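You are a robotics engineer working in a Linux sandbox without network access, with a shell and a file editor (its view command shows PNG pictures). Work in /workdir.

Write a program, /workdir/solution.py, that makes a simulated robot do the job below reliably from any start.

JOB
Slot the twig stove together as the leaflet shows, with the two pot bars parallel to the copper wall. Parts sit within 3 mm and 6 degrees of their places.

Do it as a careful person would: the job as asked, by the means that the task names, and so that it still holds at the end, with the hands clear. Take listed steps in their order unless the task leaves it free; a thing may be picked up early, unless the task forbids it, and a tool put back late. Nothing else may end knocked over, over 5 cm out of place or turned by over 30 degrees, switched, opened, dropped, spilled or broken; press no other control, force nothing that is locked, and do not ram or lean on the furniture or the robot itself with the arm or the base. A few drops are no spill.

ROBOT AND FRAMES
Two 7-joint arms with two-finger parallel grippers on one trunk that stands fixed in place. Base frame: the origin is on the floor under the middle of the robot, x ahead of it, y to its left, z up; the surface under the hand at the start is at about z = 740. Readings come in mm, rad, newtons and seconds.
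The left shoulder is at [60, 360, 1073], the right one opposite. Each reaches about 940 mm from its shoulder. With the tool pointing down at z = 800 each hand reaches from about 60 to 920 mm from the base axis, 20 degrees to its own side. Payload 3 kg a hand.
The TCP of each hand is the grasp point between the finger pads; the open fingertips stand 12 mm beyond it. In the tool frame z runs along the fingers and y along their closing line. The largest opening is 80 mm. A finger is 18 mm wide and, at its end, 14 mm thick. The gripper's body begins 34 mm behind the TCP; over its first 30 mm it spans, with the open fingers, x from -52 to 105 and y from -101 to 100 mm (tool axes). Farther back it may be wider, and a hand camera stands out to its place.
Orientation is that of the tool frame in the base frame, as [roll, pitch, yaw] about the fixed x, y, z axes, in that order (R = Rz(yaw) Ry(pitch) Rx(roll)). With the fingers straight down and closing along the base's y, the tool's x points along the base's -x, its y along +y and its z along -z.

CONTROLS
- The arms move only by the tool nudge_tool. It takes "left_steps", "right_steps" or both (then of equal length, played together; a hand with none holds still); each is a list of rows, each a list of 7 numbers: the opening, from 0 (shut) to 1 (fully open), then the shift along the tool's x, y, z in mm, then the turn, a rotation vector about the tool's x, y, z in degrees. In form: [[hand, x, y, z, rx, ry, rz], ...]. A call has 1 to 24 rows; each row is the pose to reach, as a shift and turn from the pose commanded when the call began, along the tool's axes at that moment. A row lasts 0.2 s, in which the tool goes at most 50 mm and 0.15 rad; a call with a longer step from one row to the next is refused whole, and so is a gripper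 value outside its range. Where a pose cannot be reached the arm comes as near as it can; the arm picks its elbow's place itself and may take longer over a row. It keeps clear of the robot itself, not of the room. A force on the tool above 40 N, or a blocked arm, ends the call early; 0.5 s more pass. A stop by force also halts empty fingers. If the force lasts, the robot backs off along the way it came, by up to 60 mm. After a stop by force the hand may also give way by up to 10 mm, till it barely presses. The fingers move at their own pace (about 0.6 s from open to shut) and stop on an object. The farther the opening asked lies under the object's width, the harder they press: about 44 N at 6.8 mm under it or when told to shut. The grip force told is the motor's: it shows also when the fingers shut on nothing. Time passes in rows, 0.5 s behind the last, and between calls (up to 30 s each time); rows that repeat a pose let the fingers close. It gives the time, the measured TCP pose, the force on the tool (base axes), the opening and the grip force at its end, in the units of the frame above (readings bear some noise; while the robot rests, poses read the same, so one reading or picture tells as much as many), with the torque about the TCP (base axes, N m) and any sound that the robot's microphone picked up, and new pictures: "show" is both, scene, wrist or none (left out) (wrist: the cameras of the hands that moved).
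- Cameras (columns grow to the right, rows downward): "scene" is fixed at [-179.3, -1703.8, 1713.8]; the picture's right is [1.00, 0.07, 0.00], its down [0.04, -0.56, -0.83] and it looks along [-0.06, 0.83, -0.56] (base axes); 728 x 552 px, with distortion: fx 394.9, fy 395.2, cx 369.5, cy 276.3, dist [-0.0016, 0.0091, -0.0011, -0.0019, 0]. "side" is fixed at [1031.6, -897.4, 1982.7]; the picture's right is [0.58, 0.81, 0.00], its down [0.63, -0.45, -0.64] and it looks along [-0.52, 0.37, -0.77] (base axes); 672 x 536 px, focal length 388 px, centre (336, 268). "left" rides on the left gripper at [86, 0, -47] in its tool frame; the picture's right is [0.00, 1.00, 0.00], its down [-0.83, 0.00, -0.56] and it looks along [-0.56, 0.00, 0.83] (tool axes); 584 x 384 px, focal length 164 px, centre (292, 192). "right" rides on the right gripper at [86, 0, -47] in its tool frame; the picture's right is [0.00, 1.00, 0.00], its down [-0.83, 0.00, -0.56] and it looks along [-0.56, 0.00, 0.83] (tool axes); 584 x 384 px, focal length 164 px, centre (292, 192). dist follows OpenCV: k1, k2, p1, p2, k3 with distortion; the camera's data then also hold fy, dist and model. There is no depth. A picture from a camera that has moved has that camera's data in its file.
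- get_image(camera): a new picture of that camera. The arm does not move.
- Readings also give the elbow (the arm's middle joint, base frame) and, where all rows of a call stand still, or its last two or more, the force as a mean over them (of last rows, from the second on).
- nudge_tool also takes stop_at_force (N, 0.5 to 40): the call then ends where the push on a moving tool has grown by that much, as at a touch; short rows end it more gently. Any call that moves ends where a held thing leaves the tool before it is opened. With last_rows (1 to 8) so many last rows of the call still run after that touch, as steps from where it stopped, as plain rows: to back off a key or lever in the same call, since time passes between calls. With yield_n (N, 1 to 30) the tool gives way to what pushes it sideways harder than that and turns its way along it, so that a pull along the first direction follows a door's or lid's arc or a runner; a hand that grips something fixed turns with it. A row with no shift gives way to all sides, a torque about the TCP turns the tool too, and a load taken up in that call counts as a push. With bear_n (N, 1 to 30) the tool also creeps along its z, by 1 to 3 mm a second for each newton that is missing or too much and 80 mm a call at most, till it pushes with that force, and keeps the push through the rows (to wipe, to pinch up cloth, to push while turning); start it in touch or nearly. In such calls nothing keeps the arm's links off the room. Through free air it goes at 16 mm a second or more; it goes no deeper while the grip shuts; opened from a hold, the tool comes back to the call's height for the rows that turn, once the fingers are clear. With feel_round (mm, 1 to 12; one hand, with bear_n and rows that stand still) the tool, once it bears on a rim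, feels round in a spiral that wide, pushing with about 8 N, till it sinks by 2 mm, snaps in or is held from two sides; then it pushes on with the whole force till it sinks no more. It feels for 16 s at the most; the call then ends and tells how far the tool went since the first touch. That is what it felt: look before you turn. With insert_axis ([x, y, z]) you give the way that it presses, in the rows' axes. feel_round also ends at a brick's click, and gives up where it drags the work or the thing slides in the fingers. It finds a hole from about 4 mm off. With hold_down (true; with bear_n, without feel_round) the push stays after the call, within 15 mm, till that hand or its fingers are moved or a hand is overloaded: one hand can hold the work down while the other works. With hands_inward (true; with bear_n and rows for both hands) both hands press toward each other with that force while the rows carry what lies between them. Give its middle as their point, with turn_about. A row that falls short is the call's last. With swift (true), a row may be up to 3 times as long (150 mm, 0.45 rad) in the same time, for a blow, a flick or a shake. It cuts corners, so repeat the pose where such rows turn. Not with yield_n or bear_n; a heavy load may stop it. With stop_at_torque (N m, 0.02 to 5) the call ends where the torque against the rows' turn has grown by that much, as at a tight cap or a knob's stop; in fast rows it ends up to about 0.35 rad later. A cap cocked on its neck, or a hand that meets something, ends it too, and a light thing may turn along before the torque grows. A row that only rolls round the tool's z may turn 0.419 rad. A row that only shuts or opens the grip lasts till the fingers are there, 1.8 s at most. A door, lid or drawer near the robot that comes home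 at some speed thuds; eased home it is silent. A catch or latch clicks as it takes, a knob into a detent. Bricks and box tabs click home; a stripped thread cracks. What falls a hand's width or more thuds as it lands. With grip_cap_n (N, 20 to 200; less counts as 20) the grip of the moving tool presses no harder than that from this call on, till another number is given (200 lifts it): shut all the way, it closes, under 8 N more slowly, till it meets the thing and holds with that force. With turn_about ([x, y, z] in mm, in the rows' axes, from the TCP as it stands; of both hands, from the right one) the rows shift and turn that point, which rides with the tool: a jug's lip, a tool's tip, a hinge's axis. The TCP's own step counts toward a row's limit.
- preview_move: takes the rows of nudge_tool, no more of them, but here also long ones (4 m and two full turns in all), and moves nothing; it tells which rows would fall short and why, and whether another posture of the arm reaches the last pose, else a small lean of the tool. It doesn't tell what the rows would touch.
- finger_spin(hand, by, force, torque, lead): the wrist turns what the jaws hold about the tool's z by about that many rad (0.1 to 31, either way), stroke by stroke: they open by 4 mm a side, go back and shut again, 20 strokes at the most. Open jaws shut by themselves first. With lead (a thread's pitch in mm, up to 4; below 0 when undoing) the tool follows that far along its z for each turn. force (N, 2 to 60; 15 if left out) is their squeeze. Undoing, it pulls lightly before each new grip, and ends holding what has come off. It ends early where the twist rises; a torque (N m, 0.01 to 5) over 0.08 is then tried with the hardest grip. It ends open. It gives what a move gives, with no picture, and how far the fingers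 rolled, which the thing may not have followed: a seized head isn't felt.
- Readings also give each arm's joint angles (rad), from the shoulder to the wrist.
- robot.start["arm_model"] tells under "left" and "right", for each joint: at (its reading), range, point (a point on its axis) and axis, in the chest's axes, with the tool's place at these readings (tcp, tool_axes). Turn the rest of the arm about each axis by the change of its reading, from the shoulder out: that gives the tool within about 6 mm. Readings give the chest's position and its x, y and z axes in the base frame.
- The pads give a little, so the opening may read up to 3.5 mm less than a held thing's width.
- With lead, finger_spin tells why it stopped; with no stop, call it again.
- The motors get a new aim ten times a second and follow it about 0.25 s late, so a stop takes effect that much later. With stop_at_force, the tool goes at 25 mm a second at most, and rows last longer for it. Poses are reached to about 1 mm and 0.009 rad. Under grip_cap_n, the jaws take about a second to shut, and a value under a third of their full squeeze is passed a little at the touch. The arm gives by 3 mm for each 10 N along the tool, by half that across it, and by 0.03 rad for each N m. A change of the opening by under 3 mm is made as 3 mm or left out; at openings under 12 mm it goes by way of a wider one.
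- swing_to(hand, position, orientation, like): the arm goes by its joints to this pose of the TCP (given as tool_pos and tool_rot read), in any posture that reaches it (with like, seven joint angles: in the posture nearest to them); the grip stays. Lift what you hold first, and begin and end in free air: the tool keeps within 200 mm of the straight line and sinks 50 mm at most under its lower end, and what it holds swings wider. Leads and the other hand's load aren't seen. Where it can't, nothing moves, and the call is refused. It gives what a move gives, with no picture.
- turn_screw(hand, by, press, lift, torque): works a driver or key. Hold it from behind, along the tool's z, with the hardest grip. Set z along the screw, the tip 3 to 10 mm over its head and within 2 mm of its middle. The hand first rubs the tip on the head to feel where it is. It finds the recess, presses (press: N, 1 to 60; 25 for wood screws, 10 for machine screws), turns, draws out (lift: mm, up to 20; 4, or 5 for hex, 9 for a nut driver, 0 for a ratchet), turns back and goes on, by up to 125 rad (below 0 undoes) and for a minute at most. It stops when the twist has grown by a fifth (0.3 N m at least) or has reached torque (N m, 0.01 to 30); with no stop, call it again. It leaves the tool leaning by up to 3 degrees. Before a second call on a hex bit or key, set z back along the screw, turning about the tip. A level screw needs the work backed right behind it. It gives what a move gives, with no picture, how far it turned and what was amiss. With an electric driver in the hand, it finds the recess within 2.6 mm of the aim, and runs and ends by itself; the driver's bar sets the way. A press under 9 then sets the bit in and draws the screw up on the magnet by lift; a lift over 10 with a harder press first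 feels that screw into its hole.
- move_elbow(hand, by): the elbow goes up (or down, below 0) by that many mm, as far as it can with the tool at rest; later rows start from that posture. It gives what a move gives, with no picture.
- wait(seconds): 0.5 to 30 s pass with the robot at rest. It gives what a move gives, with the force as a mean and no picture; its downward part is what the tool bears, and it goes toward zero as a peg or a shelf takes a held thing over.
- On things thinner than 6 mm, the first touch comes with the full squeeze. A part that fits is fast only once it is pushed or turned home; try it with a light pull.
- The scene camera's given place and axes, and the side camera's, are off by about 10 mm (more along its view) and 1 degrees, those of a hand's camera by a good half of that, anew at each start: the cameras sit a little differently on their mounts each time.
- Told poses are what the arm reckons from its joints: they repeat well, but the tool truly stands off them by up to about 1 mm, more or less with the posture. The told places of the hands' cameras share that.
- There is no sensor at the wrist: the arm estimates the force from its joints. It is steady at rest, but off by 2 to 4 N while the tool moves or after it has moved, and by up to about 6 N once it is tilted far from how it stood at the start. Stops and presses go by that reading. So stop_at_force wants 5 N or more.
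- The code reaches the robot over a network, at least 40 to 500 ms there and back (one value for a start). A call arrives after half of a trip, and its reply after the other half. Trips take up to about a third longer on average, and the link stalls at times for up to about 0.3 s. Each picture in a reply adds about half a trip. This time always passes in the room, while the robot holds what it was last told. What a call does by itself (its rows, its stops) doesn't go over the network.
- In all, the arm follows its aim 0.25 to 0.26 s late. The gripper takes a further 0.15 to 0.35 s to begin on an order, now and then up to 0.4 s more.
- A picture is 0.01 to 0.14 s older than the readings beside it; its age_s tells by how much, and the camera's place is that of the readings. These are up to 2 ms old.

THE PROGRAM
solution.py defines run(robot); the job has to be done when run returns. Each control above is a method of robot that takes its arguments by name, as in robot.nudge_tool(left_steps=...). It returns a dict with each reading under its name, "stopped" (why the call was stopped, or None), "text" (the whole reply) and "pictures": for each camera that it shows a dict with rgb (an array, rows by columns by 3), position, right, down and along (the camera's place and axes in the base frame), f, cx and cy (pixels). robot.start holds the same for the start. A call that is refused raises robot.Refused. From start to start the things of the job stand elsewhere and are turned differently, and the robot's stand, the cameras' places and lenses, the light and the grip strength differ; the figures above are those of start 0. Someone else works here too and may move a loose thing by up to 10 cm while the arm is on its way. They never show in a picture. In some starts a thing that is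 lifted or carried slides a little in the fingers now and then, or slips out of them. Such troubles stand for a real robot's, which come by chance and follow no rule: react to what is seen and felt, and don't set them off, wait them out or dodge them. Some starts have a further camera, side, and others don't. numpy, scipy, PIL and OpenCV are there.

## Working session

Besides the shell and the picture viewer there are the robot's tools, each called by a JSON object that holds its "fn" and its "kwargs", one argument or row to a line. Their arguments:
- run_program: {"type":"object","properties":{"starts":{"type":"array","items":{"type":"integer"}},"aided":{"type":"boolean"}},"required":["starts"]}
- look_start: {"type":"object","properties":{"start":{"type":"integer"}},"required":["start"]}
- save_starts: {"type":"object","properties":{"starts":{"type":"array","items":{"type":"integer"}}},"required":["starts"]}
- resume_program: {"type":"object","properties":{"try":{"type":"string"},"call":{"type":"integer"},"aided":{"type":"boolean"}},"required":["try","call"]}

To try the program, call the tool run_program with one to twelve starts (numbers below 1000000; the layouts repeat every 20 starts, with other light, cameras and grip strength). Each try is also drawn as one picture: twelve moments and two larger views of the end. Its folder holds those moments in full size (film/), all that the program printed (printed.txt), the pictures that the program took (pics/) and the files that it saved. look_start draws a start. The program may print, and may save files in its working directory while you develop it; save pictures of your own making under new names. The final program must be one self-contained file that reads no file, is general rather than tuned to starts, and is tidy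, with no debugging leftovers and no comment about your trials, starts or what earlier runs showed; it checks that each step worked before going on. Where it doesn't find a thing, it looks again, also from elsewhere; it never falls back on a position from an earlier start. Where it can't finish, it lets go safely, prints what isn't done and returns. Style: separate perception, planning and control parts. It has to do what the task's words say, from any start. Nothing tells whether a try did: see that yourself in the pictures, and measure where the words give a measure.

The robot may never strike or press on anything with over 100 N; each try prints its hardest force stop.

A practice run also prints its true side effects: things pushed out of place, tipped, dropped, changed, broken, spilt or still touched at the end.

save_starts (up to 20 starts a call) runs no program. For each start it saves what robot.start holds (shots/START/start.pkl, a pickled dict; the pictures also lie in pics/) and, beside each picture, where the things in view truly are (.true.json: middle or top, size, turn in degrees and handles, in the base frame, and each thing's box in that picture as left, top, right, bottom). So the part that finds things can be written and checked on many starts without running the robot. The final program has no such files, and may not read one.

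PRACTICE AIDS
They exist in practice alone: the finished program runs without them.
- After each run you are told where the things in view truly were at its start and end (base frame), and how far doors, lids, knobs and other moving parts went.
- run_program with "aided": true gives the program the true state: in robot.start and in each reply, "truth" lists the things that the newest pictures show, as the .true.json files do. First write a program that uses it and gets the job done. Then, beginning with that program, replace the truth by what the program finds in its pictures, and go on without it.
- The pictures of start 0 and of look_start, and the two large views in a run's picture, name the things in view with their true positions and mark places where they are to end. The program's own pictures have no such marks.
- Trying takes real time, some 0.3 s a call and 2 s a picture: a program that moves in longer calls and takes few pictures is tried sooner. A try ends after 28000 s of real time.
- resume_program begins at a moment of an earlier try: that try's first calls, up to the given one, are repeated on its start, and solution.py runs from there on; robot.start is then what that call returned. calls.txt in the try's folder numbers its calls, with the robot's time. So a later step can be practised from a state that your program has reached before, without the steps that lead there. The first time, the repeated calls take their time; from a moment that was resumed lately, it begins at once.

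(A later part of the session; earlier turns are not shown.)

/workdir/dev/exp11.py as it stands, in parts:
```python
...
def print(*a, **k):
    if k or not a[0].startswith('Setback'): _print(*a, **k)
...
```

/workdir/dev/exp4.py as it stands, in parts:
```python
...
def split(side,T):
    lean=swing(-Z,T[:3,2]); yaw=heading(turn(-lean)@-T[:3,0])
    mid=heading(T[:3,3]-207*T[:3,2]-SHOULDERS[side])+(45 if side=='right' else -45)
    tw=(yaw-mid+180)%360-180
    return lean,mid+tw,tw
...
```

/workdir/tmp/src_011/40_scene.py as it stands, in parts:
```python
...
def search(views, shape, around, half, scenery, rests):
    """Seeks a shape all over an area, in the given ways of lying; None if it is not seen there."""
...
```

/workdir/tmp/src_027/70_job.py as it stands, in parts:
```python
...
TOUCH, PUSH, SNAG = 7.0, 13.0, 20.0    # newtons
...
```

{"fn": "run_program", "kwargs": {
  "starts": [136,137,138,139,140,141,142,143,144,145,146,147],
  "aided": true
}}

```text
start 136: the program ran to its end; ended at 455 s after 262 calls; force stops 0; side effects: none; picture: runs/029_start136/film.png
truly, at the start (base frame, mm): black fire basket middle [617.0, 136.0, 766.0], turned -86.0 degrees; grooved corner post middle [634.0, -105.0, 805.0], turned -90.0 degrees; grooved corner post middle [634.0, -165.0, 805.0], turned -90.0 degrees; grooved corner post middle [634.0, -225.0, 805.0], turned -90.0 degrees; grooved corner post middle [634.0, -285.0, 805.0], turned -90.0 degrees; vented stove wall middle [640.0, 310.0, 790.0], turned -90.0 degrees; vented stove wall middle [705.0, 310.0, 790.0], turned -90.0 degrees; vented stove wall middle [770.0, 310.0, 790.0], turned -90.0 degrees; copper feed wall middle [834.0, 310.0, 790.0], turned -90.0 degrees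; black top frame middle [779.0, -145.0, 758.0], turned -90.0 degrees; pot bar middle [779.0, -255.0, 761.0], turned 0.0 degrees; pot bar middle [779.0, -310.0, 761.0], turned 0.0 degrees; twig stove board middle [729.0, 30.0, 751.0], turned -90.0 degrees; square ash pan middle [754.0, 30.0, 765.0], turned -90.0 degrees
truly, at the end (base frame, mm): black fire basket middle [754.0, 30.0, 778.0], turned 42.0 degrees; grooved corner post middle [808.0, 84.0, 817.0], turned 0.0 degrees; grooved corner post middle [700.0, -24.0, 817.0], turned -90.0 degrees; grooved corner post middle [700.0, 84.0, 817.0], turned 180.0 degrees; grooved corner post middle [808.0, -24.0, 817.0], turned 180.0 degrees; vented stove wall middle [808.0, 30.0, 822.0], turned -90.0 degrees; vented stove wall middle [754.0, -24.0, 822.0], turned 0.0 degrees; vented stove wall middle [754.0, 84.0, 822.0], turned 0.0 degrees; copper feed wall middle [700.0, 31.0, 822.0], turned -90.0 degrees; black top frame middle [754.0, 30.0, 873.0], turned -90.0 degrees; pot bar middle [776.0, 31.0, 879.0], turned 90.0 degrees; pot bar middle [732.0, 30.0, 879.0], turned 90.0 degrees
The stove is assembled.

start 137: the program ran to its end; ended at 521 s after 270 calls; force stops 0; side effects: none; picture: runs/029_start137/film.png
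truly, at the start (base frame, mm): black fire basket middle [574.0, 118.0, 765.0], turned -90.0 degrees; grooved corner post middle [634.0, -55.0, 805.0], turned -90.0 degrees; grooved corner post middle [634.0, -115.0, 805.0], turned -90.0 degrees; grooved corner post middle [634.0, -175.0, 805.0], turned -90.0 degrees; grooved corner post middle [634.0, -235.0, 805.0], turned -90.0 degrees; vented stove wall middle [640.0, 360.0, 790.0], turned -90.0 degrees; vented stove wall middle [705.0, 360.0, 790.0], turned -90.0 degrees; vented stove wall middle [770.0, 360.0, 790.0], turned -90.0 degrees; copper feed wall middle [834.0, 360.0, 790.0], turned -90.0 degrees; black top frame middle [770.0, -96.0, 758.0], turned -64.0 degrees; pot bar middle [779.0, -205.0, 761.0], turned 0.0 degrees; pot bar middle [779.0, -260.0, 761.0], turned 0.0 degrees; twig stove board middle [729.0, 80.0, 751.0], turned -90.0 degrees; square ash pan middle [754.0, 80.0, 765.0], turned -90.0 degrees
truly, at the end (base frame, mm): black fire basket middle [754.0, 80.0, 778.0], turned 149.0 degrees; grooved corner post middle [808.0, 135.0, 817.0], turned 0.0 degrees; grooved corner post middle [700.0, 26.0, 817.0], turned -90.0 degrees; grooved corner post middle [700.0, 134.0, 817.0], turned -180.0 degrees; grooved corner post middle [808.0, 27.0, 817.0], turned 180.0 degrees; vented stove wall middle [808.0, 80.0, 822.0], turned -90.0 degrees; vented stove wall middle [754.0, 27.0, 822.0], turned 0.0 degrees; vented stove wall middle [754.0, 134.0, 822.0], turned 0.0 degrees; copper feed wall middle [700.0, 81.0, 822.0], turned -90.0 degrees; black top frame middle [754.0, 80.0, 873.0], turned -89.0 degrees; pot bar middle [776.0, 80.0, 879.0], turned 91.0 degrees; pot bar middle [732.0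, 80.0, 879.0], turned 91.0 degrees
The stove is assembled.

start 138: the program ran to its end; ended at 586 s after 291 calls; force stops 0; side effects: none; picture: runs/029_start138/film.png
truly, at the start (base frame, mm): black fire basket middle [590.0, -118.0, 766.0], turned 85.0 degrees; grooved corner post middle [634.0, -205.0, 805.0], turned -90.0 degrees; grooved corner post middle [634.0, -265.0, 805.0], turned -90.0 degrees; grooved corner post middle [634.0, -325.0, 805.0], turned -90.0 degrees; grooved corner post middle [634.0, -385.0, 805.0], turned -90.0 degrees; vented stove wall middle [640.0, 210.0, 790.0], turned -90.0 degrees; vented stove wall middle [705.0, 210.0, 790.0], turned -90.0 degrees; vented stove wall middle [770.0, 210.0, 790.0], turned -90.0 degrees; copper feed wall middle [834.0, 210.0, 790.0], turned -90.0 degrees; black top frame middle [807.0, -259.0, 758.0], turned -88.0 degrees; pot bar middle [779.0, -355.0, 761.0], turned 0.0 degrees; pot bar middle [779.0, -410.0, 761.0], turned 0.0 degrees; twig stove board middle [729.0, -70.0, 751.0], turned -90.0 degrees; square ash pan middle [754.0, -70.0, 765.0], turned -90.0 degrees
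truly, at the end (base frame, mm): black fire basket middle [754.0, -70.0, 778.0], turned 100.0 degrees; grooved corner post middle [700.0, -15.0, 817.0], turned -90.0 degrees; grooved corner post middle [700.0, -124.0, 817.0], turned -90.0 degrees; grooved corner post middle [808.0, -15.0, 817.0], turned -180.0 degrees; grooved corner post middle [808.0, -124.0, 817.0], turned -180.0 degrees; vented stove wall middle [808.0, -69.0, 822.0], turned -90.0 degrees; vented stove wall middle [754.0, -124.0, 822.0], turned 0.0 degrees; vented stove wall middle [754.0, -16.0, 822.0], turned 0.0 degrees; copper feed wall middle [700.0, -70.0, 822.0], turned -90.0 degrees; black top frame middle [753.0, -69.0, 872.0], turned -90.0 degrees; pot bar middle [732.0, -69.0, 878.0], turned 90.0 degrees; pot bar middle [775.0, -69.0, 878.0], turned 90.0 degrees
Setback: stopped in row 2 (right hand): the held thing left the tool; the commanded pose is now the measured one
The stove is assembled.

start 139: the program ran to its end; ended at 435 s after 261 calls; force stops 0; side effects: none; picture: runs/029_start139/film.png
truly, at the start (base frame, mm): black fire basket middle [503.0, -26.0, 766.0], turned 39.0 degrees; grooved corner post middle [534.0, -205.0, 805.0], turned -90.0 degrees; grooved corner post middle [534.0, -265.0, 805.0], turned -90.0 degrees; grooved corner post middle [534.0, -325.0, 805.0], turned -90.0 degrees; grooved corner post middle [534.0, -385.0, 805.0], turned -90.0 degrees; vented stove wall middle [540.0, 210.0, 790.0], turned -90.0 degrees; vented stove wall middle [605.0, 210.0, 790.0], turned -90.0 degrees; vented stove wall middle [670.0, 210.0, 790.0], turned -90.0 degrees; copper feed wall middle [734.0, 210.0, 790.0], turned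 -90.0 degrees; black top frame middle [678.0, -236.0, 758.0], turned -105.0 degrees; pot bar middle [679.0, -355.0, 761.0], turned 0.0 degrees; pot bar middle [679.0, -410.0, 761.0], turned 0.0 degrees; square ash pan middle [654.0, -70.0, 765.0], turned -90.0 degrees; twig stove board middle [629.0, -70.0, 751.0], turned -90.0 degrees; twig stove leaflet middle [922.0, -12.0, 873.0], turned -98.0 degrees
truly, at the end (base frame, mm): black fire basket middle [654.0, -70.0, 778.0], turned 55.0 degrees; grooved corner post middle [708.0, -124.0, 817.0], turned -90.0 degrees; grooved corner post middle [708.0, -16.0, 817.0], turned -90.0 degrees; grooved corner post middle [600.0, -124.0, 817.0], turned -90.0 degrees; grooved corner post middle [600.0, -16.0, 817.0], turned -90.0 degrees; vented stove wall middle [654.0, -16.0, 822.0], turned 0.0 degrees; vented stove wall middle [654.0, -124.0, 822.0], turned 0.0 degrees; vented stove wall middle [708.0, -70.0, 822.0], turned -90.0 degrees; copper feed wall middle [600.0, -70.0, 822.0], turned -90.0 degrees; black top frame middle [653.0, -69.0, 872.0], turned -90.0 degrees; pot bar middle [676.0, -70.0, 878.0], turned 90.0 degrees; pot bar middle [631.0, -70.0, 878.0], turned 90.0 degrees
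The stove is assembled.

start 140: the program ran to its end; ended at 1369 s after 923 calls; force stops 0; side effects: none; picture: runs/029_start140/film.png
truly, at the start (base frame, mm): black fire basket middle [612.0, 51.0, 766.0], turned -31.0 degrees; grooved corner post middle [634.0, -55.0, 805.0], turned -90.0 degrees; grooved corner post middle [634.0, -115.0, 805.0], turned -90.0 degrees; grooved corner post middle [634.0, -175.0, 805.0], turned -90.0 degrees; grooved corner post middle [634.0, -235.0, 805.0], turned -90.0 degrees; vented stove wall middle [640.0, 360.0, 790.0], turned -90.0 degrees; vented stove wall middle [705.0, 360.0, 790.0], turned -90.0 degrees; vented stove wall middle [770.0, 360.0, 790.0], turned -90.0 degrees; copper feed wall middle [834.0, 360.0, 790.0], turned -90.0 degrees; black top frame middle [779.0, -95.0, 758.0], turned -90.0 degrees; pot bar middle [779.0, -205.0, 761.0], turned 0.0 degrees; pot bar middle [779.0, -260.0, 761.0], turned 0.0 degrees; square ash pan middle [754.0, 80.0, 765.0], turned -90.0 degrees; twig stove board middle [729.0, 80.0, 751.0], turned -90.0 degrees
truly, at the end (base frame, mm): black fire basket middle [755.0, 80.0, 778.0], turned -10.0 degrees; grooved corner post middle [807.0, 137.0, 819.0], turned 0.0 degrees; grooved corner post middle [700.0, 134.0, 817.0], turned 180.0 degrees; grooved corner post middle [698.0, 26.0, 817.0], turned -90.0 degrees; grooved corner post middle [811.0, 23.0, 820.0], turned 180.0 degrees; vented stove wall middle [809.0, 82.0, 822.0], turned -88.0 degrees; vented stove wall middle [752.0, 26.0, 829.0], turned 1.0 degrees; vented stove wall middle [767.0, 359.0, 790.0], turned -90.0 degrees; copper feed wall middle [834.0, 360.0, 790.0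], turned -90.0 degrees; black top frame middle [779.0, -95.0, 758.0], turned -90.0 degrees; pot bar middle [779.0, -205.0, 761.0], turned 0.0 degrees; pot bar middle [779.0, -260.0, 761.0], turned 0.0 degrees
Setback: the vented wall does not go in
Setback: the vented wall does not go in
Setback: the vented wall does not go in
Setback: the vented wall does not go in
Setback: the vented wall does not go in
Setback: the vented wall does not go in
Setback: the vented wall does not go in
Setback: the vented wall does not go in
Setback: the vented wall does not go in
Setback: the vented wall does not go in
Setback: the vented wall does not go in
Setback: the vented wall does not go in
Setback: the vented wall does not go in
Giving up: a vented wall could not be put in
Not done; not in place: vented wall, vented wall, copper wall, top frame, pot bar, pot bar

start 141: the program ran to its end; ended at 887 s after 461 calls; force stops 0; side effects: none; picture: runs/029_start141/film.png
truly, at the start (base frame, mm): black fire basket middle [834.0, 222.0, 766.0], turned -121.0 degrees; grooved corner post middle [684.0, -55.0, 805.0], turned -90.0 degrees; grooved corner post middle [684.0, -115.0, 805.0], turned -90.0 degrees; grooved corner post middle [684.0, -175.0, 805.0], turned -90.0 degrees; grooved corner post middle [684.0, -235.0, 805.0], turned -90.0 degrees; vented stove wall middle [690.0, 360.0, 790.0], turned -90.0 degrees; vented stove wall middle [755.0, 360.0, 790.0], turned -90.0 degrees; vented stove wall middle [820.0, 360.0, 790.0], turned -90.0 degrees; copper feed wall middle [884.0, 360.0, 790.0], turned -90.0 degrees; black top frame middle [849.0, -103.0, 758.0], turned -172.0 degrees; pot bar middle [829.0, -205.0, 761.0], turned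 0.0 degrees; pot bar middle [829.0, -260.0, 761.0], turned 0.0 degrees; twig stove board middle [779.0, 80.0, 751.0], turned -90.0 degrees
truly, at the end (base frame, mm): black fire basket middle [763.0, 83.0, 778.0], turned 139.0 degrees; grooved corner post middle [816.0, 138.0, 817.0], turned -89.0 degrees; grooved corner post middle [710.0, 28.0, 817.0], turned -89.0 degrees; grooved corner post middle [708.0, 136.0, 817.0], turned -179.0 degrees; grooved corner post middle [818.0, 30.0, 817.0], turned -179.0 degrees; vented stove wall middle [817.0, 84.0, 822.0], turned -89.0 degrees; vented stove wall middle [764.0, 29.0, 822.0], turned 1.0 degrees; vented stove wall middle [762.0, 136.0, 822.0], turned 1.0 degrees; copper feed wall middle [709.0, 82.0, 822.0], turned -89.0 degrees; black top frame middle [762.0, 82.0, 872.0], turned 91.0 degrees; pot bar middle [827.0, -203.0, 761.0], turned 0.0 degrees; pot bar middle [740.0, 82.0, 878.0], turned 91.0 degrees
Setback: the fire basket is not seen where it was
Setback: no hand could take the pot bar as it lay
Setback: no hand could take the pot bar as it lay
Setback: no hand could take the pot bar as it lay
Setback: no hand could take the pot bar as it lay
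Setback: no hand could take the pot bar as it lay
Setback: no hand could take the pot bar as it lay
Setback: no hand could take the pot bar as it lay
Setback: no hand could take the pot bar as it lay
Setback: no hand could take the pot bar as it lay
Setback: no hand could take the pot bar as it lay
Setback: no hand could take the pot bar as it lay
Setback: no hand could take the pot bar as it lay
Setback: no hand could take the pot bar as it lay
Giving up: a pot bar could not be put in
Not done; not in place: pot bar

start 142: the program ran to its end; ended at 465 s after 267 calls; force stops 0; side effects: none; picture: runs/029_start142/film.png
truly, at the start (base frame, mm): black fire basket middle [755.0, 63.0, 766.0], turned -171.0 degrees; grooved corner post middle [634.0, -205.0, 805.0], turned -90.0 degrees; grooved corner post middle [634.0, -265.0, 805.0], turned -90.0 degrees; grooved corner post middle [634.0, -325.0, 805.0], turned -90.0 degrees; grooved corner post middle [634.0, -385.0, 805.0], turned -90.0 degrees; vented stove wall middle [640.0, 210.0, 790.0], turned -90.0 degrees; vented stove wall middle [705.0, 210.0, 790.0], turned -90.0 degrees; vented stove wall middle [770.0, 210.0, 790.0], turned -90.0 degrees; copper feed wall middle [834.0, 210.0, 790.0], turned -90.0 degrees; black top frame middle [779.0, -245.0, 758.0], turned -90.0 degrees; pot bar middle [779.0, -355.0, 761.0], turned 0.0 degrees; pot bar middle [779.0, -410.0, 761.0], turned 0.0 degrees; twig stove board middle [729.0, -70.0, 751.0], turned -90.0 degrees; square ash pan middle [754.0, -70.0, 765.0], turned -90.0 degrees
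truly, at the end (base frame, mm): black fire basket middle [755.0, -70.0, 778.0], turned 110.0 degrees; grooved corner post middle [700.0, -124.0, 817.0], turned -90.0 degrees; grooved corner post middle [700.0, -16.0, 817.0], turned -90.0 degrees; grooved corner post middle [808.0, -15.0, 817.0], turned -180.0 degrees; grooved corner post middle [808.0, -124.0, 817.0], turned 180.0 degrees; vented stove wall middle [808.0, -70.0, 822.0], turned -90.0 degrees; vented stove wall middle [754.0, -123.0, 822.0], turned 0.0 degrees; vented stove wall middle [753.0, -16.0, 822.0], turned 0.0 degrees; copper feed wall middle [700.0, -69.0, 822.0], turned -90.0 degrees; black top frame middle [754.0, -70.0, 873.0], turned -90.0 degrees; pot bar middle [776.0, -69.0, 879.0], turned 90.0 degrees; pot bar middle [732.0, -70.0, 879.0], turned 90.0 degrees
The stove is assembled.

start 143: the program ran to its end; ended at 443 s after 262 calls; force stops 0; side effects: none; picture: runs/029_start143/film.png
truly, at the start (base frame, mm): black fire basket middle [610.0, -10.0, 766.0], turned 54.0 degrees; grooved corner post middle [634.0, -105.0, 805.0], turned -90.0 degrees; grooved corner post middle [634.0, -165.0, 805.0], turned -90.0 degrees; grooved corner post middle [634.0, -225.0, 805.0], turned -90.0 degrees; grooved corner post middle [634.0, -285.0, 805.0], turned -90.0 degrees; vented stove wall middle [640.0, 310.0, 790.0], turned -90.0 degrees; vented stove wall middle [705.0, 310.0, 790.0], turned -90.0 degrees; vented stove wall middle [770.0, 310.0, 790.0], turned -90.0 degrees; copper feed wall middle [834.0, 310.0, 790.0], turned -90.0 degrees; black top frame middle [747.0, -156.0, 758.0], turned 70.0 degrees; pot bar middle [779.0, -255.0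, 761.0], turned 0.0 degrees; pot bar middle [779.0, -310.0, 761.0], turned 0.0 degrees; square ash pan middle [754.0, 30.0, 765.0], turned -90.0 degrees; twig stove board middle [729.0, 30.0, 751.0], turned -90.0 degrees
truly, at the end (base frame, mm): black fire basket middle [754.0, 30.0, 778.0], turned 161.0 degrees; grooved corner post middle [808.0, 84.0, 817.0], turned 0.0 degrees; grooved corner post middle [700.0, -24.0, 817.0], turned -90.0 degrees; grooved corner post middle [700.0, 84.0, 817.0], turned 180.0 degrees; grooved corner post middle [808.0, -24.0, 817.0], turned -180.0 degrees; vented stove wall middle [808.0, 30.0, 822.0], turned -90.0 degrees; vented stove wall middle [754.0, -24.0, 822.0], turned 0.0 degrees; vented stove wall middle [753.0, 84.0, 822.0], turned 0.0 degrees; copper feed wall middle [700.0, 30.0, 822.0], turned -90.0 degrees; black top frame middle [754.0, 31.0, 873.0], turned 90.0 degrees; pot bar middle [776.0, 31.0, 879.0], turned 90.0 degrees; pot bar middle [732.0, 30.0, 879.0], turned 90.0 degrees
The stove is assembled.

start 144: the program ran to its end; ended at 533 s after 267 calls; force stops 0; side effects: none; picture: runs/029_start144/film.png
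truly, at the start (base frame, mm): black fire basket middle [616.0, 83.0, 766.0], turned 121.0 degrees; grooved corner post middle [484.0, -205.0, 805.0], turned -90.0 degrees; grooved corner post middle [484.0, -265.0, 805.0], turned -90.0 degrees; grooved corner post middle [484.0, -325.0, 805.0], turned -90.0 degrees; grooved corner post middle [484.0, -385.0, 805.0], turned -90.0 degrees; vented stove wall middle [490.0, 210.0, 790.0], turned -90.0 degrees; vented stove wall middle [555.0, 210.0, 790.0], turned -90.0 degrees; vented stove wall middle [620.0, 210.0, 790.0], turned -90.0 degrees; copper feed wall middle [684.0, 210.0, 790.0], turned -90.0 degrees; black top frame middle [629.0, -245.0, 758.0], turned -90.0 degrees; pot bar middle [629.0, -355.0, 761.0], turned 0.0 degrees; pot bar middle [629.0, -410.0, 761.0], turned 0.0 degrees; square ash pan middle [604.0, -70.0, 765.0], turned -90.0 degrees; twig stove board middle [579.0, -70.0, 751.0], turned -90.0 degrees; twig stove leaflet middle [883.0, -56.0, 873.0], turned -78.0 degrees
truly, at the end (base frame, mm): black fire basket middle [604.0, -71.0, 778.0], turned -166.0 degrees; grooved corner post middle [658.0, -124.0, 817.0], turned -90.0 degrees; grooved corner post middle [658.0, -16.0, 817.0], turned -90.0 degrees; grooved corner post middle [550.0, -124.0, 817.0], turned -90.0 degrees; grooved corner post middle [550.0, -16.0, 817.0], turned -90.0 degrees; vented stove wall middle [604.0, -16.0, 822.0], turned 0.0 degrees; vented stove wall middle [604.0, -124.0, 822.0], turned 0.0 degrees; vented stove wall middle [658.0, -70.0, 822.0], turned -90.0 degrees; copper feed wall middle [550.0, -69.0, 822.0], turned -90.0 degrees; black top frame middle [604.0, -70.0, 873.0], turned -90.0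 degrees; pot bar middle [582.0, -70.0, 879.0], turned 90.0 degrees; pot bar middle [626.0, -69.0, 879.0], turned 90.0 degrees; teal pack towel middle [615.0, -812.0, 761.0], its own corners [[711.0, -731.0, 741.0], [686.0, -805.0, 741.0], [575.0, -914.0, 758.0], [632.0, -741.0, 747.0]], 22% lying open
The stove is assembled.

start 145: the program ran to its end; ended at 779 s after 355 calls; force stops 0; side effects: none; picture: runs/029_start145/film.png
truly, at the start (base frame, mm): black fire basket middle [468.0, 182.0, 764.0], turned 103.0 degrees; grooved corner post middle [534.0, -55.0, 805.0], turned -90.0 degrees; grooved corner post middle [534.0, -115.0, 805.0], turned -90.0 degrees; grooved corner post middle [534.0, -175.0, 805.0], turned -90.0 degrees; grooved corner post middle [534.0, -235.0, 805.0], turned -90.0 degrees; vented stove wall middle [540.0, 360.0, 790.0], turned -90.0 degrees; vented stove wall middle [605.0, 360.0, 790.0], turned -90.0 degrees; vented stove wall middle [670.0, 360.0, 790.0], turned -90.0 degrees; copper feed wall middle [734.0, 360.0, 790.0], turned -90.0 degrees; black top frame middle [684.0, -73.0, 758.0], turned -179.0 degrees; pot bar middle [679.0, -205.0, 761.0], turned 0.0 degrees; pot bar middle [679.0, -260.0, 761.0], turned 0.0 degrees; square ash pan middle [654.0, 80.0, 765.0], turned -90.0 degrees; twig stove board middle [629.0, 80.0, 751.0], turned -90.0 degrees
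truly, at the end (base frame, mm): black fire basket middle [654.0, 80.0, 778.0], turned 144.0 degrees; grooved corner post middle [708.0, 26.0, 817.0], turned -90.0 degrees; grooved corner post middle [600.0, 26.0, 817.0], turned -89.0 degrees; grooved corner post middle [600.0, 134.0, 817.0], turned -90.0 degrees; grooved corner post middle [708.0, 134.0, 817.0], turned -180.0 degrees; vented stove wall middle [653.0, 135.0, 822.0], turned 0.0 degrees; vented stove wall middle [654.0, 27.0, 822.0], turned 0.0 degrees; vented stove wall middle [709.0, 80.0, 822.0], turned -90.0 degrees; copper feed wall middle [600.0, 80.0, 822.0], turned -90.0 degrees; black top frame middle [684.0, -73.0, 758.0], turned -179.0 degrees; pot bar middle [679.0, -205.0, 761.0], turned 0.0 degrees; pot bar middle [679.0, -260.0, 761.0], turned 0.0 degrees
Setback: the top frame lies another way round
Setback: the top frame lies another way round
Setback: the top frame lies another way round
Setback: the top frame lies another way round
Setback: the top frame lies another way round
Setback: the top frame lies another way round
Setback: the top frame lies another way round
Setback: the top frame lies another way round
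Setback: the top frame lies another way round
Setback: the top frame lies another way round
Setback: the top frame lies another way round
Setback: the top frame lies another way round
Setback: the top frame lies another way round
Giving up: a top frame could not be put in
Not done; not in place: top frame, pot bar, pot bar

start 146: the program ran to its end; ended at 483 s after 271 calls; force stops 0; side effects: none; picture: runs/029_start146/film.png
truly, at the start (base frame, mm): black fire basket middle [628.0, 181.0, 766.0], turned -102.0 degrees; grooved corner post middle [534.0, -105.0, 805.0], turned -90.0 degrees; grooved corner post middle [534.0, -165.0, 805.0], turned -90.0 degrees; grooved corner post middle [534.0, -225.0, 805.0], turned -90.0 degrees; grooved corner post middle [534.0, -285.0, 805.0], turned -90.0 degrees; vented stove wall middle [540.0, 310.0, 790.0], turned -90.0 degrees; vented stove wall middle [605.0, 310.0, 790.0], turned -90.0 degrees; vented stove wall middle [670.0, 310.0, 790.0], turned -90.0 degrees; copper feed wall middle [734.0, 310.0, 790.0], turned -90.0 degrees; black top frame middle [667.0, -139.0, 758.0], turned -80.0 degrees; pot bar middle [679.0, -255.0, 761.0], turned 0.0 degrees; pot bar middle [679.0, -310.0, 761.0], turned 0.0 degrees; square ash pan middle [654.0, 30.0, 765.0], turned -90.0 degrees; twig stove board middle [629.0, 30.0, 751.0], turned -90.0 degrees
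truly, at the end (base frame, mm): black fire basket middle [654.0, 30.0, 778.0], turned -6.0 degrees; grooved corner post middle [708.0, -24.0, 817.0], turned -90.0 degrees; grooved corner post middle [600.0, -24.0, 817.0], turned -90.0 degrees; grooved corner post middle [600.0, 84.0, 817.0], turned -90.0 degrees; grooved corner post middle [708.0, 84.0, 817.0], turned 90.0 degrees; vented stove wall middle [654.0, 84.0, 822.0], turned 0.0 degrees; vented stove wall middle [654.0, -24.0, 822.0], turned 0.0 degrees; vented stove wall middle [708.0, 30.0, 822.0], turned -90.0 degrees; copper feed wall middle [600.0, 30.0, 822.0], turned -90.0 degrees; black top frame middle [653.0, 31.0, 872.0], turned -90.0 degrees; pot bar middle [676.0, 31.0, 878.0], turned 90.0 degrees; pot bar middle [632.0, 31.0, 878.0], turned 90.0 degrees
The stove is assembled.

start 147: the program ran to its end; ended at 427 s after 258 calls; force stops 0; side effects: none; picture: runs/029_start147/film.png
truly, at the start (base frame, mm): black fire basket middle [524.0, -70.0, 765.0], turned -132.0 degrees; grooved corner post middle [584.0, -155.0, 805.0], turned -90.0 degrees; grooved corner post middle [584.0, -215.0, 805.0], turned -90.0 degrees; grooved corner post middle [584.0, -275.0, 805.0], turned -90.0 degrees; grooved corner post middle [584.0, -335.0, 805.0], turned -90.0 degrees; vented stove wall middle [590.0, 260.0, 790.0], turned -90.0 degrees; vented stove wall middle [655.0, 260.0, 790.0], turned -90.0 degrees; vented stove wall middle [720.0, 260.0, 790.0], turned -90.0 degrees; copper feed wall middle [784.0, 260.0, 790.0], turned -90.0 degrees; black top frame middle [729.0, -195.0, 758.0], turned -90.0 degrees; pot bar middle [729.0, -305.0, 761.0], turned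 0.0 degrees; pot bar middle [729.0, -360.0, 761.0], turned 0.0 degrees; square ash pan middle [704.0, -20.0, 765.0], turned -90.0 degrees; twig stove board middle [679.0, -20.0, 751.0], turned -90.0 degrees
truly, at the end (base frame, mm): black fire basket middle [704.0, -20.0, 778.0], turned -175.0 degrees; grooved corner post middle [758.0, -74.0, 817.0], turned -90.0 degrees; grooved corner post middle [650.0, -74.0, 817.0], turned -90.0 degrees; grooved corner post middle [650.0, 34.0, 817.0], turned -90.0 degrees; grooved corner post middle [758.0, 34.0, 817.0], turned -180.0 degrees; vented stove wall middle [758.0, -20.0, 822.0], turned -90.0 degrees; vented stove wall middle [704.0, -74.0, 822.0], turned 0.0 degrees; vented stove wall middle [704.0, 34.0, 822.0], turned 0.0 degrees; copper feed wall middle [650.0, -19.0, 822.0], turned -90.0 degrees; black top frame middle [703.0, -20.0, 872.0], turned -90.0 degrees; pot bar middle [725.0, -20.0, 879.0], turned 90.0 degrees; pot bar middle [681.0, -20.0, 878.0], turned 90.0 degrees
The stove is assembled.
```

```bash
cd /workdir && python dev/tr2.py 029_start140 | sed 's/SEATED Fals; //g; s/SEATED True/OK/g' | cut -c1-600; grep -n -E "SEATED|PLAN|SETBACK" runs/029_start140/log.txt | head -20 | cut -c1-200; cat dev/tru.py
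```

```text
== 029_start140
v38 find(810,82,833 t0 e1); !does not go in; v51 find(767,360,790 t3 e0); !does not go in; v63 find(767,360,790 t3 e0); !does not go in; v75 find(769,361,788 t0 e2); !does not go in; v87 find(767,361,790 t3 e0); !does not go in; v100 find(767,361,790 t3 e1); !does not go in; v113 find(768,361,789 t0 e1); !does not go in; v125 find(769,362,788 t0 e2); !does not go in; v137 find(769,362,788 t0 e2); !does not go in; v149 find(767,359,790 t3 e0); !does not go in; v161 find(769,359,789 t0 e1); !does not go in; v174 find(767,359,790 t3 e1); !does not go in; v187 find(769,359,789 t0 e2); !does not go
26:  16.4 PLAN fire basket ('left', 0, array([611.67,  51.68, 748.74,  -0.27,   0.35, -22.24]), array([-0., -0.,  0.]))
52:  61.6 SEATED True fire basket [ 0.73 -0.11 -0.37 -1.6   0.22  0.32]
54:  61.6 PLAN corner post ('right', 30, array([ 633.35, -234.63,  749.02,   -0.01,   -0.  ,   89.97]), array([ 0., -0.,  0.]))
84:  96.9 SEATED True corner post [ 0.17  0.12 -0.2  -0.02 -0.05  0.02]
85:  96.9 PLAN corner post ('left', 10, array([633.45, -54.63, 749.  ,   0.  ,  -0.01, -90.03]), array([-0.,  0., -0.]))
112: 135.8 SEATED True corner post [ 0.25 -0.09 -0.43 -0.03  0.03  0.05]
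114: 135.8 PLAN corner post ('right', 0, array([ 633.38, -174.63,  749.01,   -0.01,   -0.01,   -0.03]), array([ 0., -0.,  0.]))
142: 178.2 SEATED True corner post [ 0.25 -0.17  0.08 -0.05  0.1  -0.34]
145: 178.2 PLAN corner post ('right', 20, array([ 633.42, -114.63,  749.01,   -0.01,   -0.  ,   89.97]), array([ 0., -0.,  0.]))
171: 214.4 SEATED True corner post [ 0.08 -0.08 -0.68  0.11  0.38  0.24]
175: 214.4 PLAN vented wall ('left', 0, array([638.67, 360.37, 748.95,   0.  ,  -0.01, -90.03]), array([-0., -0.,  0.]))
222: 259.8 SEATED True vented wall [0.08 0.25 1.25 0.95 0.42 0.6 ]
223: 259.8 PLAN vented wall ('left', 10, array([703.67, 360.33, 748.96,   0.  ,  -0.01, -90.03]), array([-0., -0.,  0.]))
272: 307.6 SEATED True vented wall [ 0.16 -0.49 -1.17 -0.72  0.17 -0.28]
372: 330.2 SEATED False vented wall [-2.88  2.31 11.32  0.31  0.17  2.64]
373: 330.2 PLAN vented wall ('left', 10, array([768.67, 360.3 , 748.98,   0.  ,  -0.01, -90.03]), array([-0., -0.,  0.]))
443: 403.5 SETBACK in put_in the vented wall does not go in
458: 419.9 SEATED False vented wall [-280.37  -34.35  -31.67    2.6    -0.38   -1.25]
459: 419.9 PLAN vented wall ('left', 10, array([768.55, 360.  , 749.33,   1.77,  -2.32, -89.97]), array([ 0., -0.,  0.]))
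524: 482.2 SETBACK in put_in the vented wall does not go in
# tru.py run name n... : truth of things by name in views
import pickle,sys
for n in sys.argv[3:]:
    d=pickle.load(open(f'/workdir/runs/{sys.argv[1]}/v{int(n):03d}.pkl','rb')); seen=set()
    for s,t in d['truths'].items():
        for x in t or []:
            k=str([x.get(k) for k in ('centre','yaw','tilt','foot_top_z')])
            if sys.argv[2] in x['name'] and k not in seen: seen.add(k); print(n,k)
```

```bash
cd /workdir && grep -n -E "notch|SETBACK|FIND|PLAN top|SURVEY" runs/029_start145/log.txt | head -24 | cut -c1-200; grep -n -E "SHORTFALL|PLAN pot|SURVEY" runs/029_start141/log.txt | head -5 | cut -c1-200; grep -h SHORTFALL runs/0{16,24,27}_start{41,61,101,121}/log.txt 2>/dev/null
```

```text
22:  15.9     notch 196
28:  15.9 SURVEY [629.2   80.05 749.32   0.    -0.01   0.01] [654.34  80.05 749.32   0.     0.     0.06] [ -4.65   3.1  -13.19   0.24   0.02  -0.14] [ 1.99 -4.24 -5.31  0.36  0.06  0.1 ]
279: 316.1 PLAN top frame ('right', 0, array([684.4 , -73.07, 749.08,   0.06,  -0.07,   1.15]), array([0., 0., 0.]))
287: 336.2     notch -29
288: 336.2 SETBACK in pick_up the top frame lies another way round
304: 362.4     notch 75
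305: 362.4 FIND top frame True [684.18 -72.99 749.3    0.05  -0.14   1.11]
308: 362.4 PLAN top frame ('right', 0, array([684.18, -72.99, 749.3 ,   0.05,  -0.14,   1.11]), array([0., 0., 0.]))
315: 375.2     notch -28
316: 375.2 SETBACK in pick_up the top frame lies another way round
330: 399.2     notch 81
331: 399.2 FIND top frame True [684.14 -72.98 749.32   0.06  -0.18   1.11]
334: 399.2 PLAN top frame ('right', 0, array([684.14, -72.98, 749.32,   0.06,  -0.18,   1.11]), array([0., 0., 0.]))
340: 410.8     notch -29
341: 410.8 SETBACK in pick_up the top frame lies another way round
355: 434.5     notch -75
356: 434.5 FIND top frame True [ 684.15  -73.01  749.35    0.18    0.09 -178.89]
359: 434.5 PLAN top frame ('right', 0, array([684.15, -73.01, 749.35,   0.06,  -0.11,   1.11]), array([0., 0., 0.]))
365: 446.0     notch -29
366: 446.0 SETBACK in pick_up the top frame lies another way round
380: 469.9     notch 81
381: 469.9 FIND top frame True [684.15 -72.98 749.32   0.06  -0.17   1.1 ]
384: 469.9 PLAN top frame ('right', 0, array([684.15, -72.98, 749.32,   0.06,  -0.17,   1.1 ]), array([0., 0., 0.]))
390: 481.8     notch -26
25:  16.4 SURVEY [778.36  80.18 748.9    0.02  -0.01  -0.04] [803.74  80.04 748.9    0.     0.    -0.  ] [-7.63 -0.17  1.22 -0.02 -0.1   0.22] [ 1.99  1.32  0.52  0.5  -0.53 -0.24]
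75:  92.2 SHORTFALL 40
351: 433.8 PLAN pot bar None
352: 433.8 PLAN pot bar ('right', 10, array([ 828.15, -259.85,  748.78,    0.02,   -0.01,   -0.04]), array([ 0., -0.,  0.]))
379: 471.3 PLAN pot bar None
  59.5 SHORTFALL 40
  55.1 SHORTFALL 40
```

```bash
cd /workdir && sed -n 175,276p runs/029_start140/log.txt | sed 's/ j \[.*//' | cut -c1-170
```

```text
 214.4 PLAN vented wall ('left', 0, array([638.67, 360.37, 748.95,   0.  ,  -0.01, -90.03]), array([-0., -0.,  0.]))
 217.6   mv l 8   [612.9 360.2 865.3] err [-0.75 -0.19 -0.65] 0.1 w 80.2 F [-0.3, -1.4, 0.7]
 222.0   mv r 18   [684.8 -43.7 992.8] err [-0.36  0.47  0.44] 0.4 w 79.8 F [1.6, -1.5, -0.4]
 222.0 views 22
 222.0     fit board 0.88/309  | stove 0.78/248 [-0.07 -0.5  -0.31  0.01  0.01  0.03] tools 0.4/0.04 0.2/0.06
 222.0     fit vented wall 0.63/76 [-0.22  0.98 -1.3   0.1  -0.56 -0.05]
 224.4   mv l 3   [640.  361.5 859.3] err [ 0.29  0.29 -0.07] 0.2 w 20.1 F [-0.3, -0.8, 0.6]
 226.6   mv l 4 9.0  [639.7 360.9 819.6] err [-0.01 -0.31  0.23] 0.2 w 20.1 F [0.5, 0.1, 2.3]
 228.1   mv l 3   [639.2 360.8 819.9] err [-0.5 -0.1  0.3] 0.3 w 1.9 F [0.0, -0.3, 1.9]
 229.4   mv l 2 20.0  [639. 361. 837.] err [-0.2  0.2 -0.9] 0.0 w 1.9 F [-0.3, -0.8, -0.9]
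 234.9   mv l 24   [807.   79.6 957.7] err [-0.56 -0.43  0.7 ] 0.1 w 1.9 F [0.0, 0.6, -0.8]
 234.9 views 23
 234.9     fit board 0.83/236  | stove 0.87/396 [ 0.08 -0.03 -0.21  0.07  0.04  0.02] tools 0.4/0.12 0.2/0.07
 234.9     fit vented wall 0.79/179 [ 0.32 -0.11  1.02 -0.06  0.02 -0.1 ]
 234.9 INHAND vented wall [ 0.07 -0.04 -0.49  0.06 -0.02  0.1 ] w 1.9
 236.7   mv l 1 7.0  [808.3  80.6 951.2] err [0.45 0.53 0.71] 0.2 w 1.9 F [-0.1, -0.3, 0.7]
 237.9   mv l 2 7.0  [807.4  79.8 937.2] err [-0.45 -0.27 -0.29] 0.3 w 1.9 F [-0.4, -1.4, 0.0]
 239.6   mv l 9 7.0 TOUCH [806.4  77.5 933.5] err [-1.45 -2.57 84.51] 0.6 w 1.9 F [-1.4, 0.5, -0.4]
 239.6 views 24
 239.6     fit board 0.86/235  | stove 0.86/393 [ 0.07 -0.13 -0.19  0.04  0.04 -0.08] tools 0.5/0.24 0.1/0.06
 239.6     fit vented wall 0.77/173 [ 1.38 -0.17  0.6  -0.11 -0.78  0.06]
 239.6 INHAND vented wall [-0.33 -0.07 -1.08  0.17 -0.8   0.04] w 1.9
 242.0   mv l 3 20.0  [807.9  80.3 957.2] err [1.5  2.8  0.71] 0.7 w 1.9 F [-0.6, -0.4, -2.5]
 242.0 views 25
 242.0     fit board 0.85/236  | stove 0.86/397 [-0.02  0.07 -0.2   0.04 -0.01 -0.04] tools 0.3/0.12 0.2/0.08
 242.0     fit vented wall 0.81/181 [ 0.77  0.09 -0.16  0.08 -0.32 -0.04]
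 242.0 INHAND vented wall [-0.69 -0.08 -0.92  0.09 -1.13  0.08] w 1.9
 243.7   mv l 1 7.0  [809.2  83.3 950.8] err [1.1  2.71 0.54] 0.5 w 1.9 F [-0.4, -1.0, -0.6]
 243.7 views 26
 243.7     fit board 0.85/239  | stove 0.85/402 [ 0.   -0.04 -0.21  0.04 -0.01  0.  ] tools 0.4/0.09 0.3/0.08
 243.7     fit vented wall 0.77/175 [ 0.1  -0.24  0.1  -0.22 -0.12 -0.  ]
 243.7 INHAND vented wall [-0.63 -0.03 -1.02  0.31 -1.25  0.09] w 1.9
 245.4   mv l 1 7.0  [809.1  83.2 946.1] err [1.03 2.57 0.11] 0.6 w 1.9 F [-0.7, -0.8, 0.8]
 245.4 views 27
 245.4     fit board 0.84/240  | stove 0.88/408 [-0.01  0.04 -0.14  0.05  0.    0.02] tools 0.3/0.09 0.3/0.07
 245.4     fit vented wall 0.76/173 [ 0.08 -0.1   0.08 -0.04 -0.12 -0.05]
 245.4 INHAND vented wall [-0.55 -0.08 -1.09  0.35 -1.37  0.14] w 1.9
 247.0   mv l 1 7.0  [809.4  83.5 942.3] err [1.42 2.86 0.39] 0.4 w 1.9 F [-0.5, -1.5, -0.9]
 247.8   mv l 1 7.0  [809.2  82.9 937.2] err [1.22 2.26 0.29] 0.4 w 1.9 F [-0.6, 0.1, 0.2]
 252.1   mv l 9 7.0 TOUCH [808.9  83.5 869.3] err [ 0.92  2.86 20.89] 0.6 w 1.9 F [1.3, -0.9, -4.9]
 254.1   mv l 3 13.0 TOUCH [809.4  82.8 864.1] err [ 1.42  2.16 18.69] 0.8 w 1.9 F [0.0, -1.5, -7.3]
 256.4   mv l 3   [809.3  82.8 864.4] err [-0.1  0.   0.3] 0.2 w 12.9 F [0.2, -0.8, 1.0]
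 258.1   mv l 5   [809.4  82.8 912.3] err [0.1 0.  2.9] 0.6 w 12.9 F [-0.2, -0.6, -0.6]
 259.8   mv l 3   [809.3  82.3 932.3] err [-0.1 -0.5  0. ] 0.0 w 80.2 F [0.2, 0.6, -0.7]
 259.8 views 28
 259.8     fit board 0.87/229  | stove 0.85/415 [-0.01 -0.   -0.12  0.04  0.07  0.  ] tools 0.6/0.04 0.2/0.09
 259.8     fit vented wall 0.66/82 [0.09 0.24 1.25 0.95 0.42 0.6 ]
 259.8 SEATED True vented wall [0.08 0.25 1.25 0.95 0.42 0.6 ]
 259.8 PLAN vented wall ('left', 10, array([703.67, 360.33, 748.96,   0.  ,  -0.01, -90.03]), array([-0., -0.,  0.]))
 264.0   mv l 13   [679.2 360.9 864.9] err [ 0.55  0.54 -1.06] 0.1 w 80.2 F [-0.6, 0.1, 0.5]
 268.5   mv r 18   [ 751.5 -148.9  992.3] err [ 0.67 -0.08 -0.06] 0.3 w 79.8 F [3.1, 0.1, 1.2]
 268.5 views 29
 268.5     fit board 0.90/328  | stove 0.66/283 [-0.05 -1.03 -0.15  0.07  0.03 -0.09] tools 0.4/0.14 0.6/0.09
 268.5     fit vented wall 0.66/67 [-0.04  0.13 -0.91 -0.29  0.87  0.76]
 271.0   mv l 3   [704.6 360.1 859.9] err [0.26 0.89 0.18] 0.4 w 20.5 F [-1.5, 0.1, 1.2]
 273.3   mv l 5 9.0  [704.1 358.3 820. ] err [-0.24 -0.91  0.28] 0.3 w 20.5 F [-0.1, -0.6, 2.0]
 274.7   mv l 3   [704.2 358.2 820. ] err [ 0.1 -0.1  0. ] 0.1 w 1.9 F [0.1, -0.4, 2.0]
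 276.2   mv l 2 20.0  [704.4 358.7 837.9] err [ 0.2  0.5 -0.1] 0.1 w 1.9 F [0.1, -1.1, -2.0]
 281.7   mv l 24   [754.2  24.7 956.3] err [ 0.74 -0.2  -0.7 ] 0.3 w 1.9 F [0.1, -0.6, -0.4]
 281.7 views 30
 281.7     fit board 0.90/251  | stove 0.73/340 [-0.04  1.08 -0.23  0.07  0.03  0.15] tools 0.7/0.10 0.6/0.10
 281.7     fit vented wall 0.86/192 [-0.22 -0.15  1.1  -0.11 -0.74 -0.  ]
 281.7 INHAND vented wall [ 1.98 -0.01 -1.16  0.11 -0.88 -0.02] w 1.9
 283.4   mv l 1 7.0  [755.5  25.7 949.4] err [-0.75 -0.62 -0.55] 0.3 w 1.9 F [-0.6, -2.0, -0.2]
 284.5   mv l 2 7.0  [756.8  26.8 937.1] err [0.55 0.48 0.15] 0.3 w 1.9 F [0.6, -1.0, 0.8]
 285.8   mv l 9 7.0 TOUCH [757.1  26.7 934.3] err [ 0.85  0.38 85.85] 0.3 w 1.9 F [0.4, 0.2, 1.8]
 285.8 views 31
 285.8     fit board 0.90/248  | stove 0.72/347 [ 0.08  0.05 -0.18  0.06  0.05 -0.01] tools 0.5/0.10 0.5/0.09
 285.8     fit vented wall 0.82/164 [ 0.05 -0.22  0.35 -0.12 -0.11 -0.12]
 285.8 INHAND vented wall [ 2.   -0.08 -1.52  0.25 -0.98  0.08] w 1.9
 288.1   mv l 3 20.0  [756.5  26.6 955.3] err [-0.6  -0.1  -0.65] 0.2 w 1.9 F [-0.4, -2.2, -2.7]
 288.1 views 32
 288.1     fit board 0.93/256  | stove 0.70/344 [ 0.08  0.11 -0.27  0.08  0.04 -0.04] tools 0.6/0.06 0.6/0.09
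 288.1     fit vented wall 0.87/187 [ 0.07  0.15 -0.33 -0.02 -0.07  0.21]
 288.1 INHAND vented wall [ 2.07  0.1  -1.2   0.23 -1.05 -0.13] w 1.9
 289.8   mv l 1 7.0  [756.4  26.4 950. ] err [ 0.19  0.02 -0.05] 0.2 w 1.9 F [-0.3, -0.6, 0.8]
 290.9   mv l 2 7.0  [756.3  26.9 937.2] err [0.09 0.52 0.15] 0.3 w 1.9 F [-0.1, 0.4, -0.1]
 292.2   mv l 9 7.0 TOUCH [756.8  26.3 934. ] err [ 0.59 -0.08 85.45] 0.3 w 1.9 F [0.0, -0.3, 1.4]
 292.2 views 33
 292.2     fit board 0.91/247  | stove 0.72/347 [-0.09 -0.18 -0.18  0.06  0.05  0.04] tools 0.7/0.09 0.6/0.09
 292.2     fit vented wall 0.83/165 [ 0.26 -0.21  0.64  0.03 -0.28 -0.28]
 292.2 INHAND vented wall [ 2.06 -0.14 -1.84  0.25 -1.33  0.15] w 1.9
 294.5   mv l 3 20.0  [756.   26.8 955.8] err [-0.8   0.5  -0.25] 0.0 w 1.9 F [0.0, -0.6, -2.8]
 294.5 views 34
 294.5     fit board 0.92/256  | stove 0.71/344 [ 0.17 -0.01 -0.24  0.07  0.02 -0.03] tools 0.7/0.11 0.6/0.09
 294.5     fit vented wall 0.82/188 [-0.53  0.18 -0.61 -0.04  0.43  0.27]
 294.5 INHAND vented wall [ 2.14  0.08 -1.23  0.24 -0.9  -0.12] w 1.9
 296.3   mv l 1 7.0  [757.1  25.8 950.5] err [ 0.5  -0.49  0.59] 0.3 w 1.9 F [-0.3, -0.2, 0.1]
 297.5   mv l 2 7.0  [754.3  26.3 936.7] err [-0.3   0.   -0.21] 0.3 w 1.9 F [0.6, -1.3, 0.6]
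 298.9   mv l 9 7.0 TOUCH [754.2  25.8 930.3] err [-0.4  -0.5  81.89] 0.3 w 1.9 F [-1.8, -1.3, -0.8]
 302.6   mv l 9 13.0 TOUCH [754.   25.9 867.7] err [-0.6  -0.4  22.29] 0.5 w 1.9 F [-0.9, -1.2, 0.1]
 304.2   mv l 3   [755.   26.8 867.9] err [1.  0.9 0.2] 0.5 w 12.9 F [-0.6, -0.9, 0.1]
 305.9   mv l 5   [754.9  26.9 912.8] err [-0.1  0.1 -0.1] 0.0 w 12.9 F [-0.8, -0.6, -0.1]
 307.6   mv l 3   [754.9  26.8 932.9] err [ 0.  -0.1  0.1] 0.1 w 80.2 F [0.0, 0.5, -0.5]
 307.6 views 35
 307.6     fit board 0.89/266  | stove 0.65/392 [-0.18 -0.12 -0.16  0.17 -0.02 -0.08] tools 0.9/0.09 0.5/0.10
 307.6     fit vented wall 0.59/59 [-0.11 -0.61 -1.17 -0.72  0.17 -0.37]
 307.6 SEATED True vented wall [ 0.16 -0.49 -1.17 -0.72  0.17 -0.28]
 307.6     fit vented wall 0.29/64 [ 0.02  1.06  0.83 -2.22 -0.62  0.27]
 307.6 DISLODGED vented wall [807.64  79.69 781.    -0.    -0.   -90.14]
 307.6    slow advance 3.1
 313.8   mv r 24   [ 520.4 -320.  1019.9] err [ 0.4  -0.32 -0.1 ] 0.4 w 79.8 F [0.0, -1.8, 1.7]
```

```bash
cd /workdir && for f in runs/0{16,24,27,29}_*/log.txt; do echo -n "$(basename $(dirname $f) | sed 's/.*start//'):$(grep notch $f | head -3 | awk '{printf "%s,", $3}') "; done
```

```text
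42:-168,49,125, 43:276,44,76, 44:-202,63,153, 45:-215,-7,122, 46:209,62,70, 47:-165,60,119, 48:-148,39,64, 49:-175,67,39, 50:-253,65,47, 51:224,47,112, 52:-288,109,104, 53:-270,84,152, 100:-141,33,-27, 101:159,57,47, 102:-220,13,111, 103:230,23,80, 104:-255,74,166, 105:215,42,60, 106:225,27,46, 107:-323,104,231, 108:125,48,150, 109:-259,121,67, 110:-218,39,126, 111:211,-4,21, 112:-237,84,30, 113:-261,42,160, 114:-211,49,86, 115:-250,-201,24, 116:-291,91,67, 117:240,96,237, 118:240,27,215, 119:325,72,172, 120:-205,87,98, 121:80,49,60, 122:-344,149,183, 123:101,26,36, 136:-261,15,82, 137:286,81,123, 138:350,17,328, 139:170,47,46, 140:-214, 141:109,8,23, 142:-288,100,219, 143:192,29,60, 144:-203,26,93, 145:196,-29,75, 146:218,30,34, 147:-324,91,172, 
```

```bash
cd /workdir && cat > dev/shorts.py <<'EOF'
import glob,re,sys,collections,numpy as np
res=collections.defaultdict(list); lat=[]
for f in sorted(sum((glob.glob(f'/workdir/runs/{r}_*/log.txt') for r in sys.argv[1:]),[])):
    kind=None; seq=[]
    for l in open(f):
        m=re.search(r'INHAND (.*?) \[',l)
        if m: kind=m.group(1)
        m=re.search(r'mv . \d+ (7.0|13.0) (TOUCH)? *\[.*?\] err \[(.*?)\]',l)
        if m and kind:
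            e=np.array(m.group(3).split(),float); F=float(m.group(1))
            if m.group(2) or e[2]>1.5 or F>10: seq.append((int(F),'T' if m.group(2) else '',round(e[2]-F/2,1)))
            if not m.group(2) and np.hypot(*e[:2])>1.5: lat.append((f.split('/')[-2],l.split()[0],round(np.hypot(*e[:2]),1)))
        if 'SEATED' in l and kind:
            res[kind].append((f.split('/')[-2][9:],seq)); kind=None; seq=[]
for k,v in res.items():
    odd=[(n,' '.join('%d%s:%g'%x for x in s)) for n,s in v if (len(s)>1 or s and s[-1][2]>2) and n!='140']
    print(k,len(v),len(odd),odd)
print(collections.Counter(x[0] for x in lat))
EOF
python dev/shorts.py 016 024 027 029
```

```text
fire basket 48 2 [('49', '7T:2.8 7T:0'), ('142', '7T:1.8 13:-0')]
corner post 192 4 [('103', '7:-1.9 7T:-0.1'), ('111', '7T:15.8 13:-0.2'), ('115', '7T:14.9 13:-0.2'), ('123', '7T:14.5 13:-0.2')]
vented wall 156 0 []
copper wall 47 0 []
top frame 46 0 []
pot bar 91 1 [('49', '7T:4.3 13T:4.1')]
Counter({'029_start140': 4, '027_start119': 1})
```

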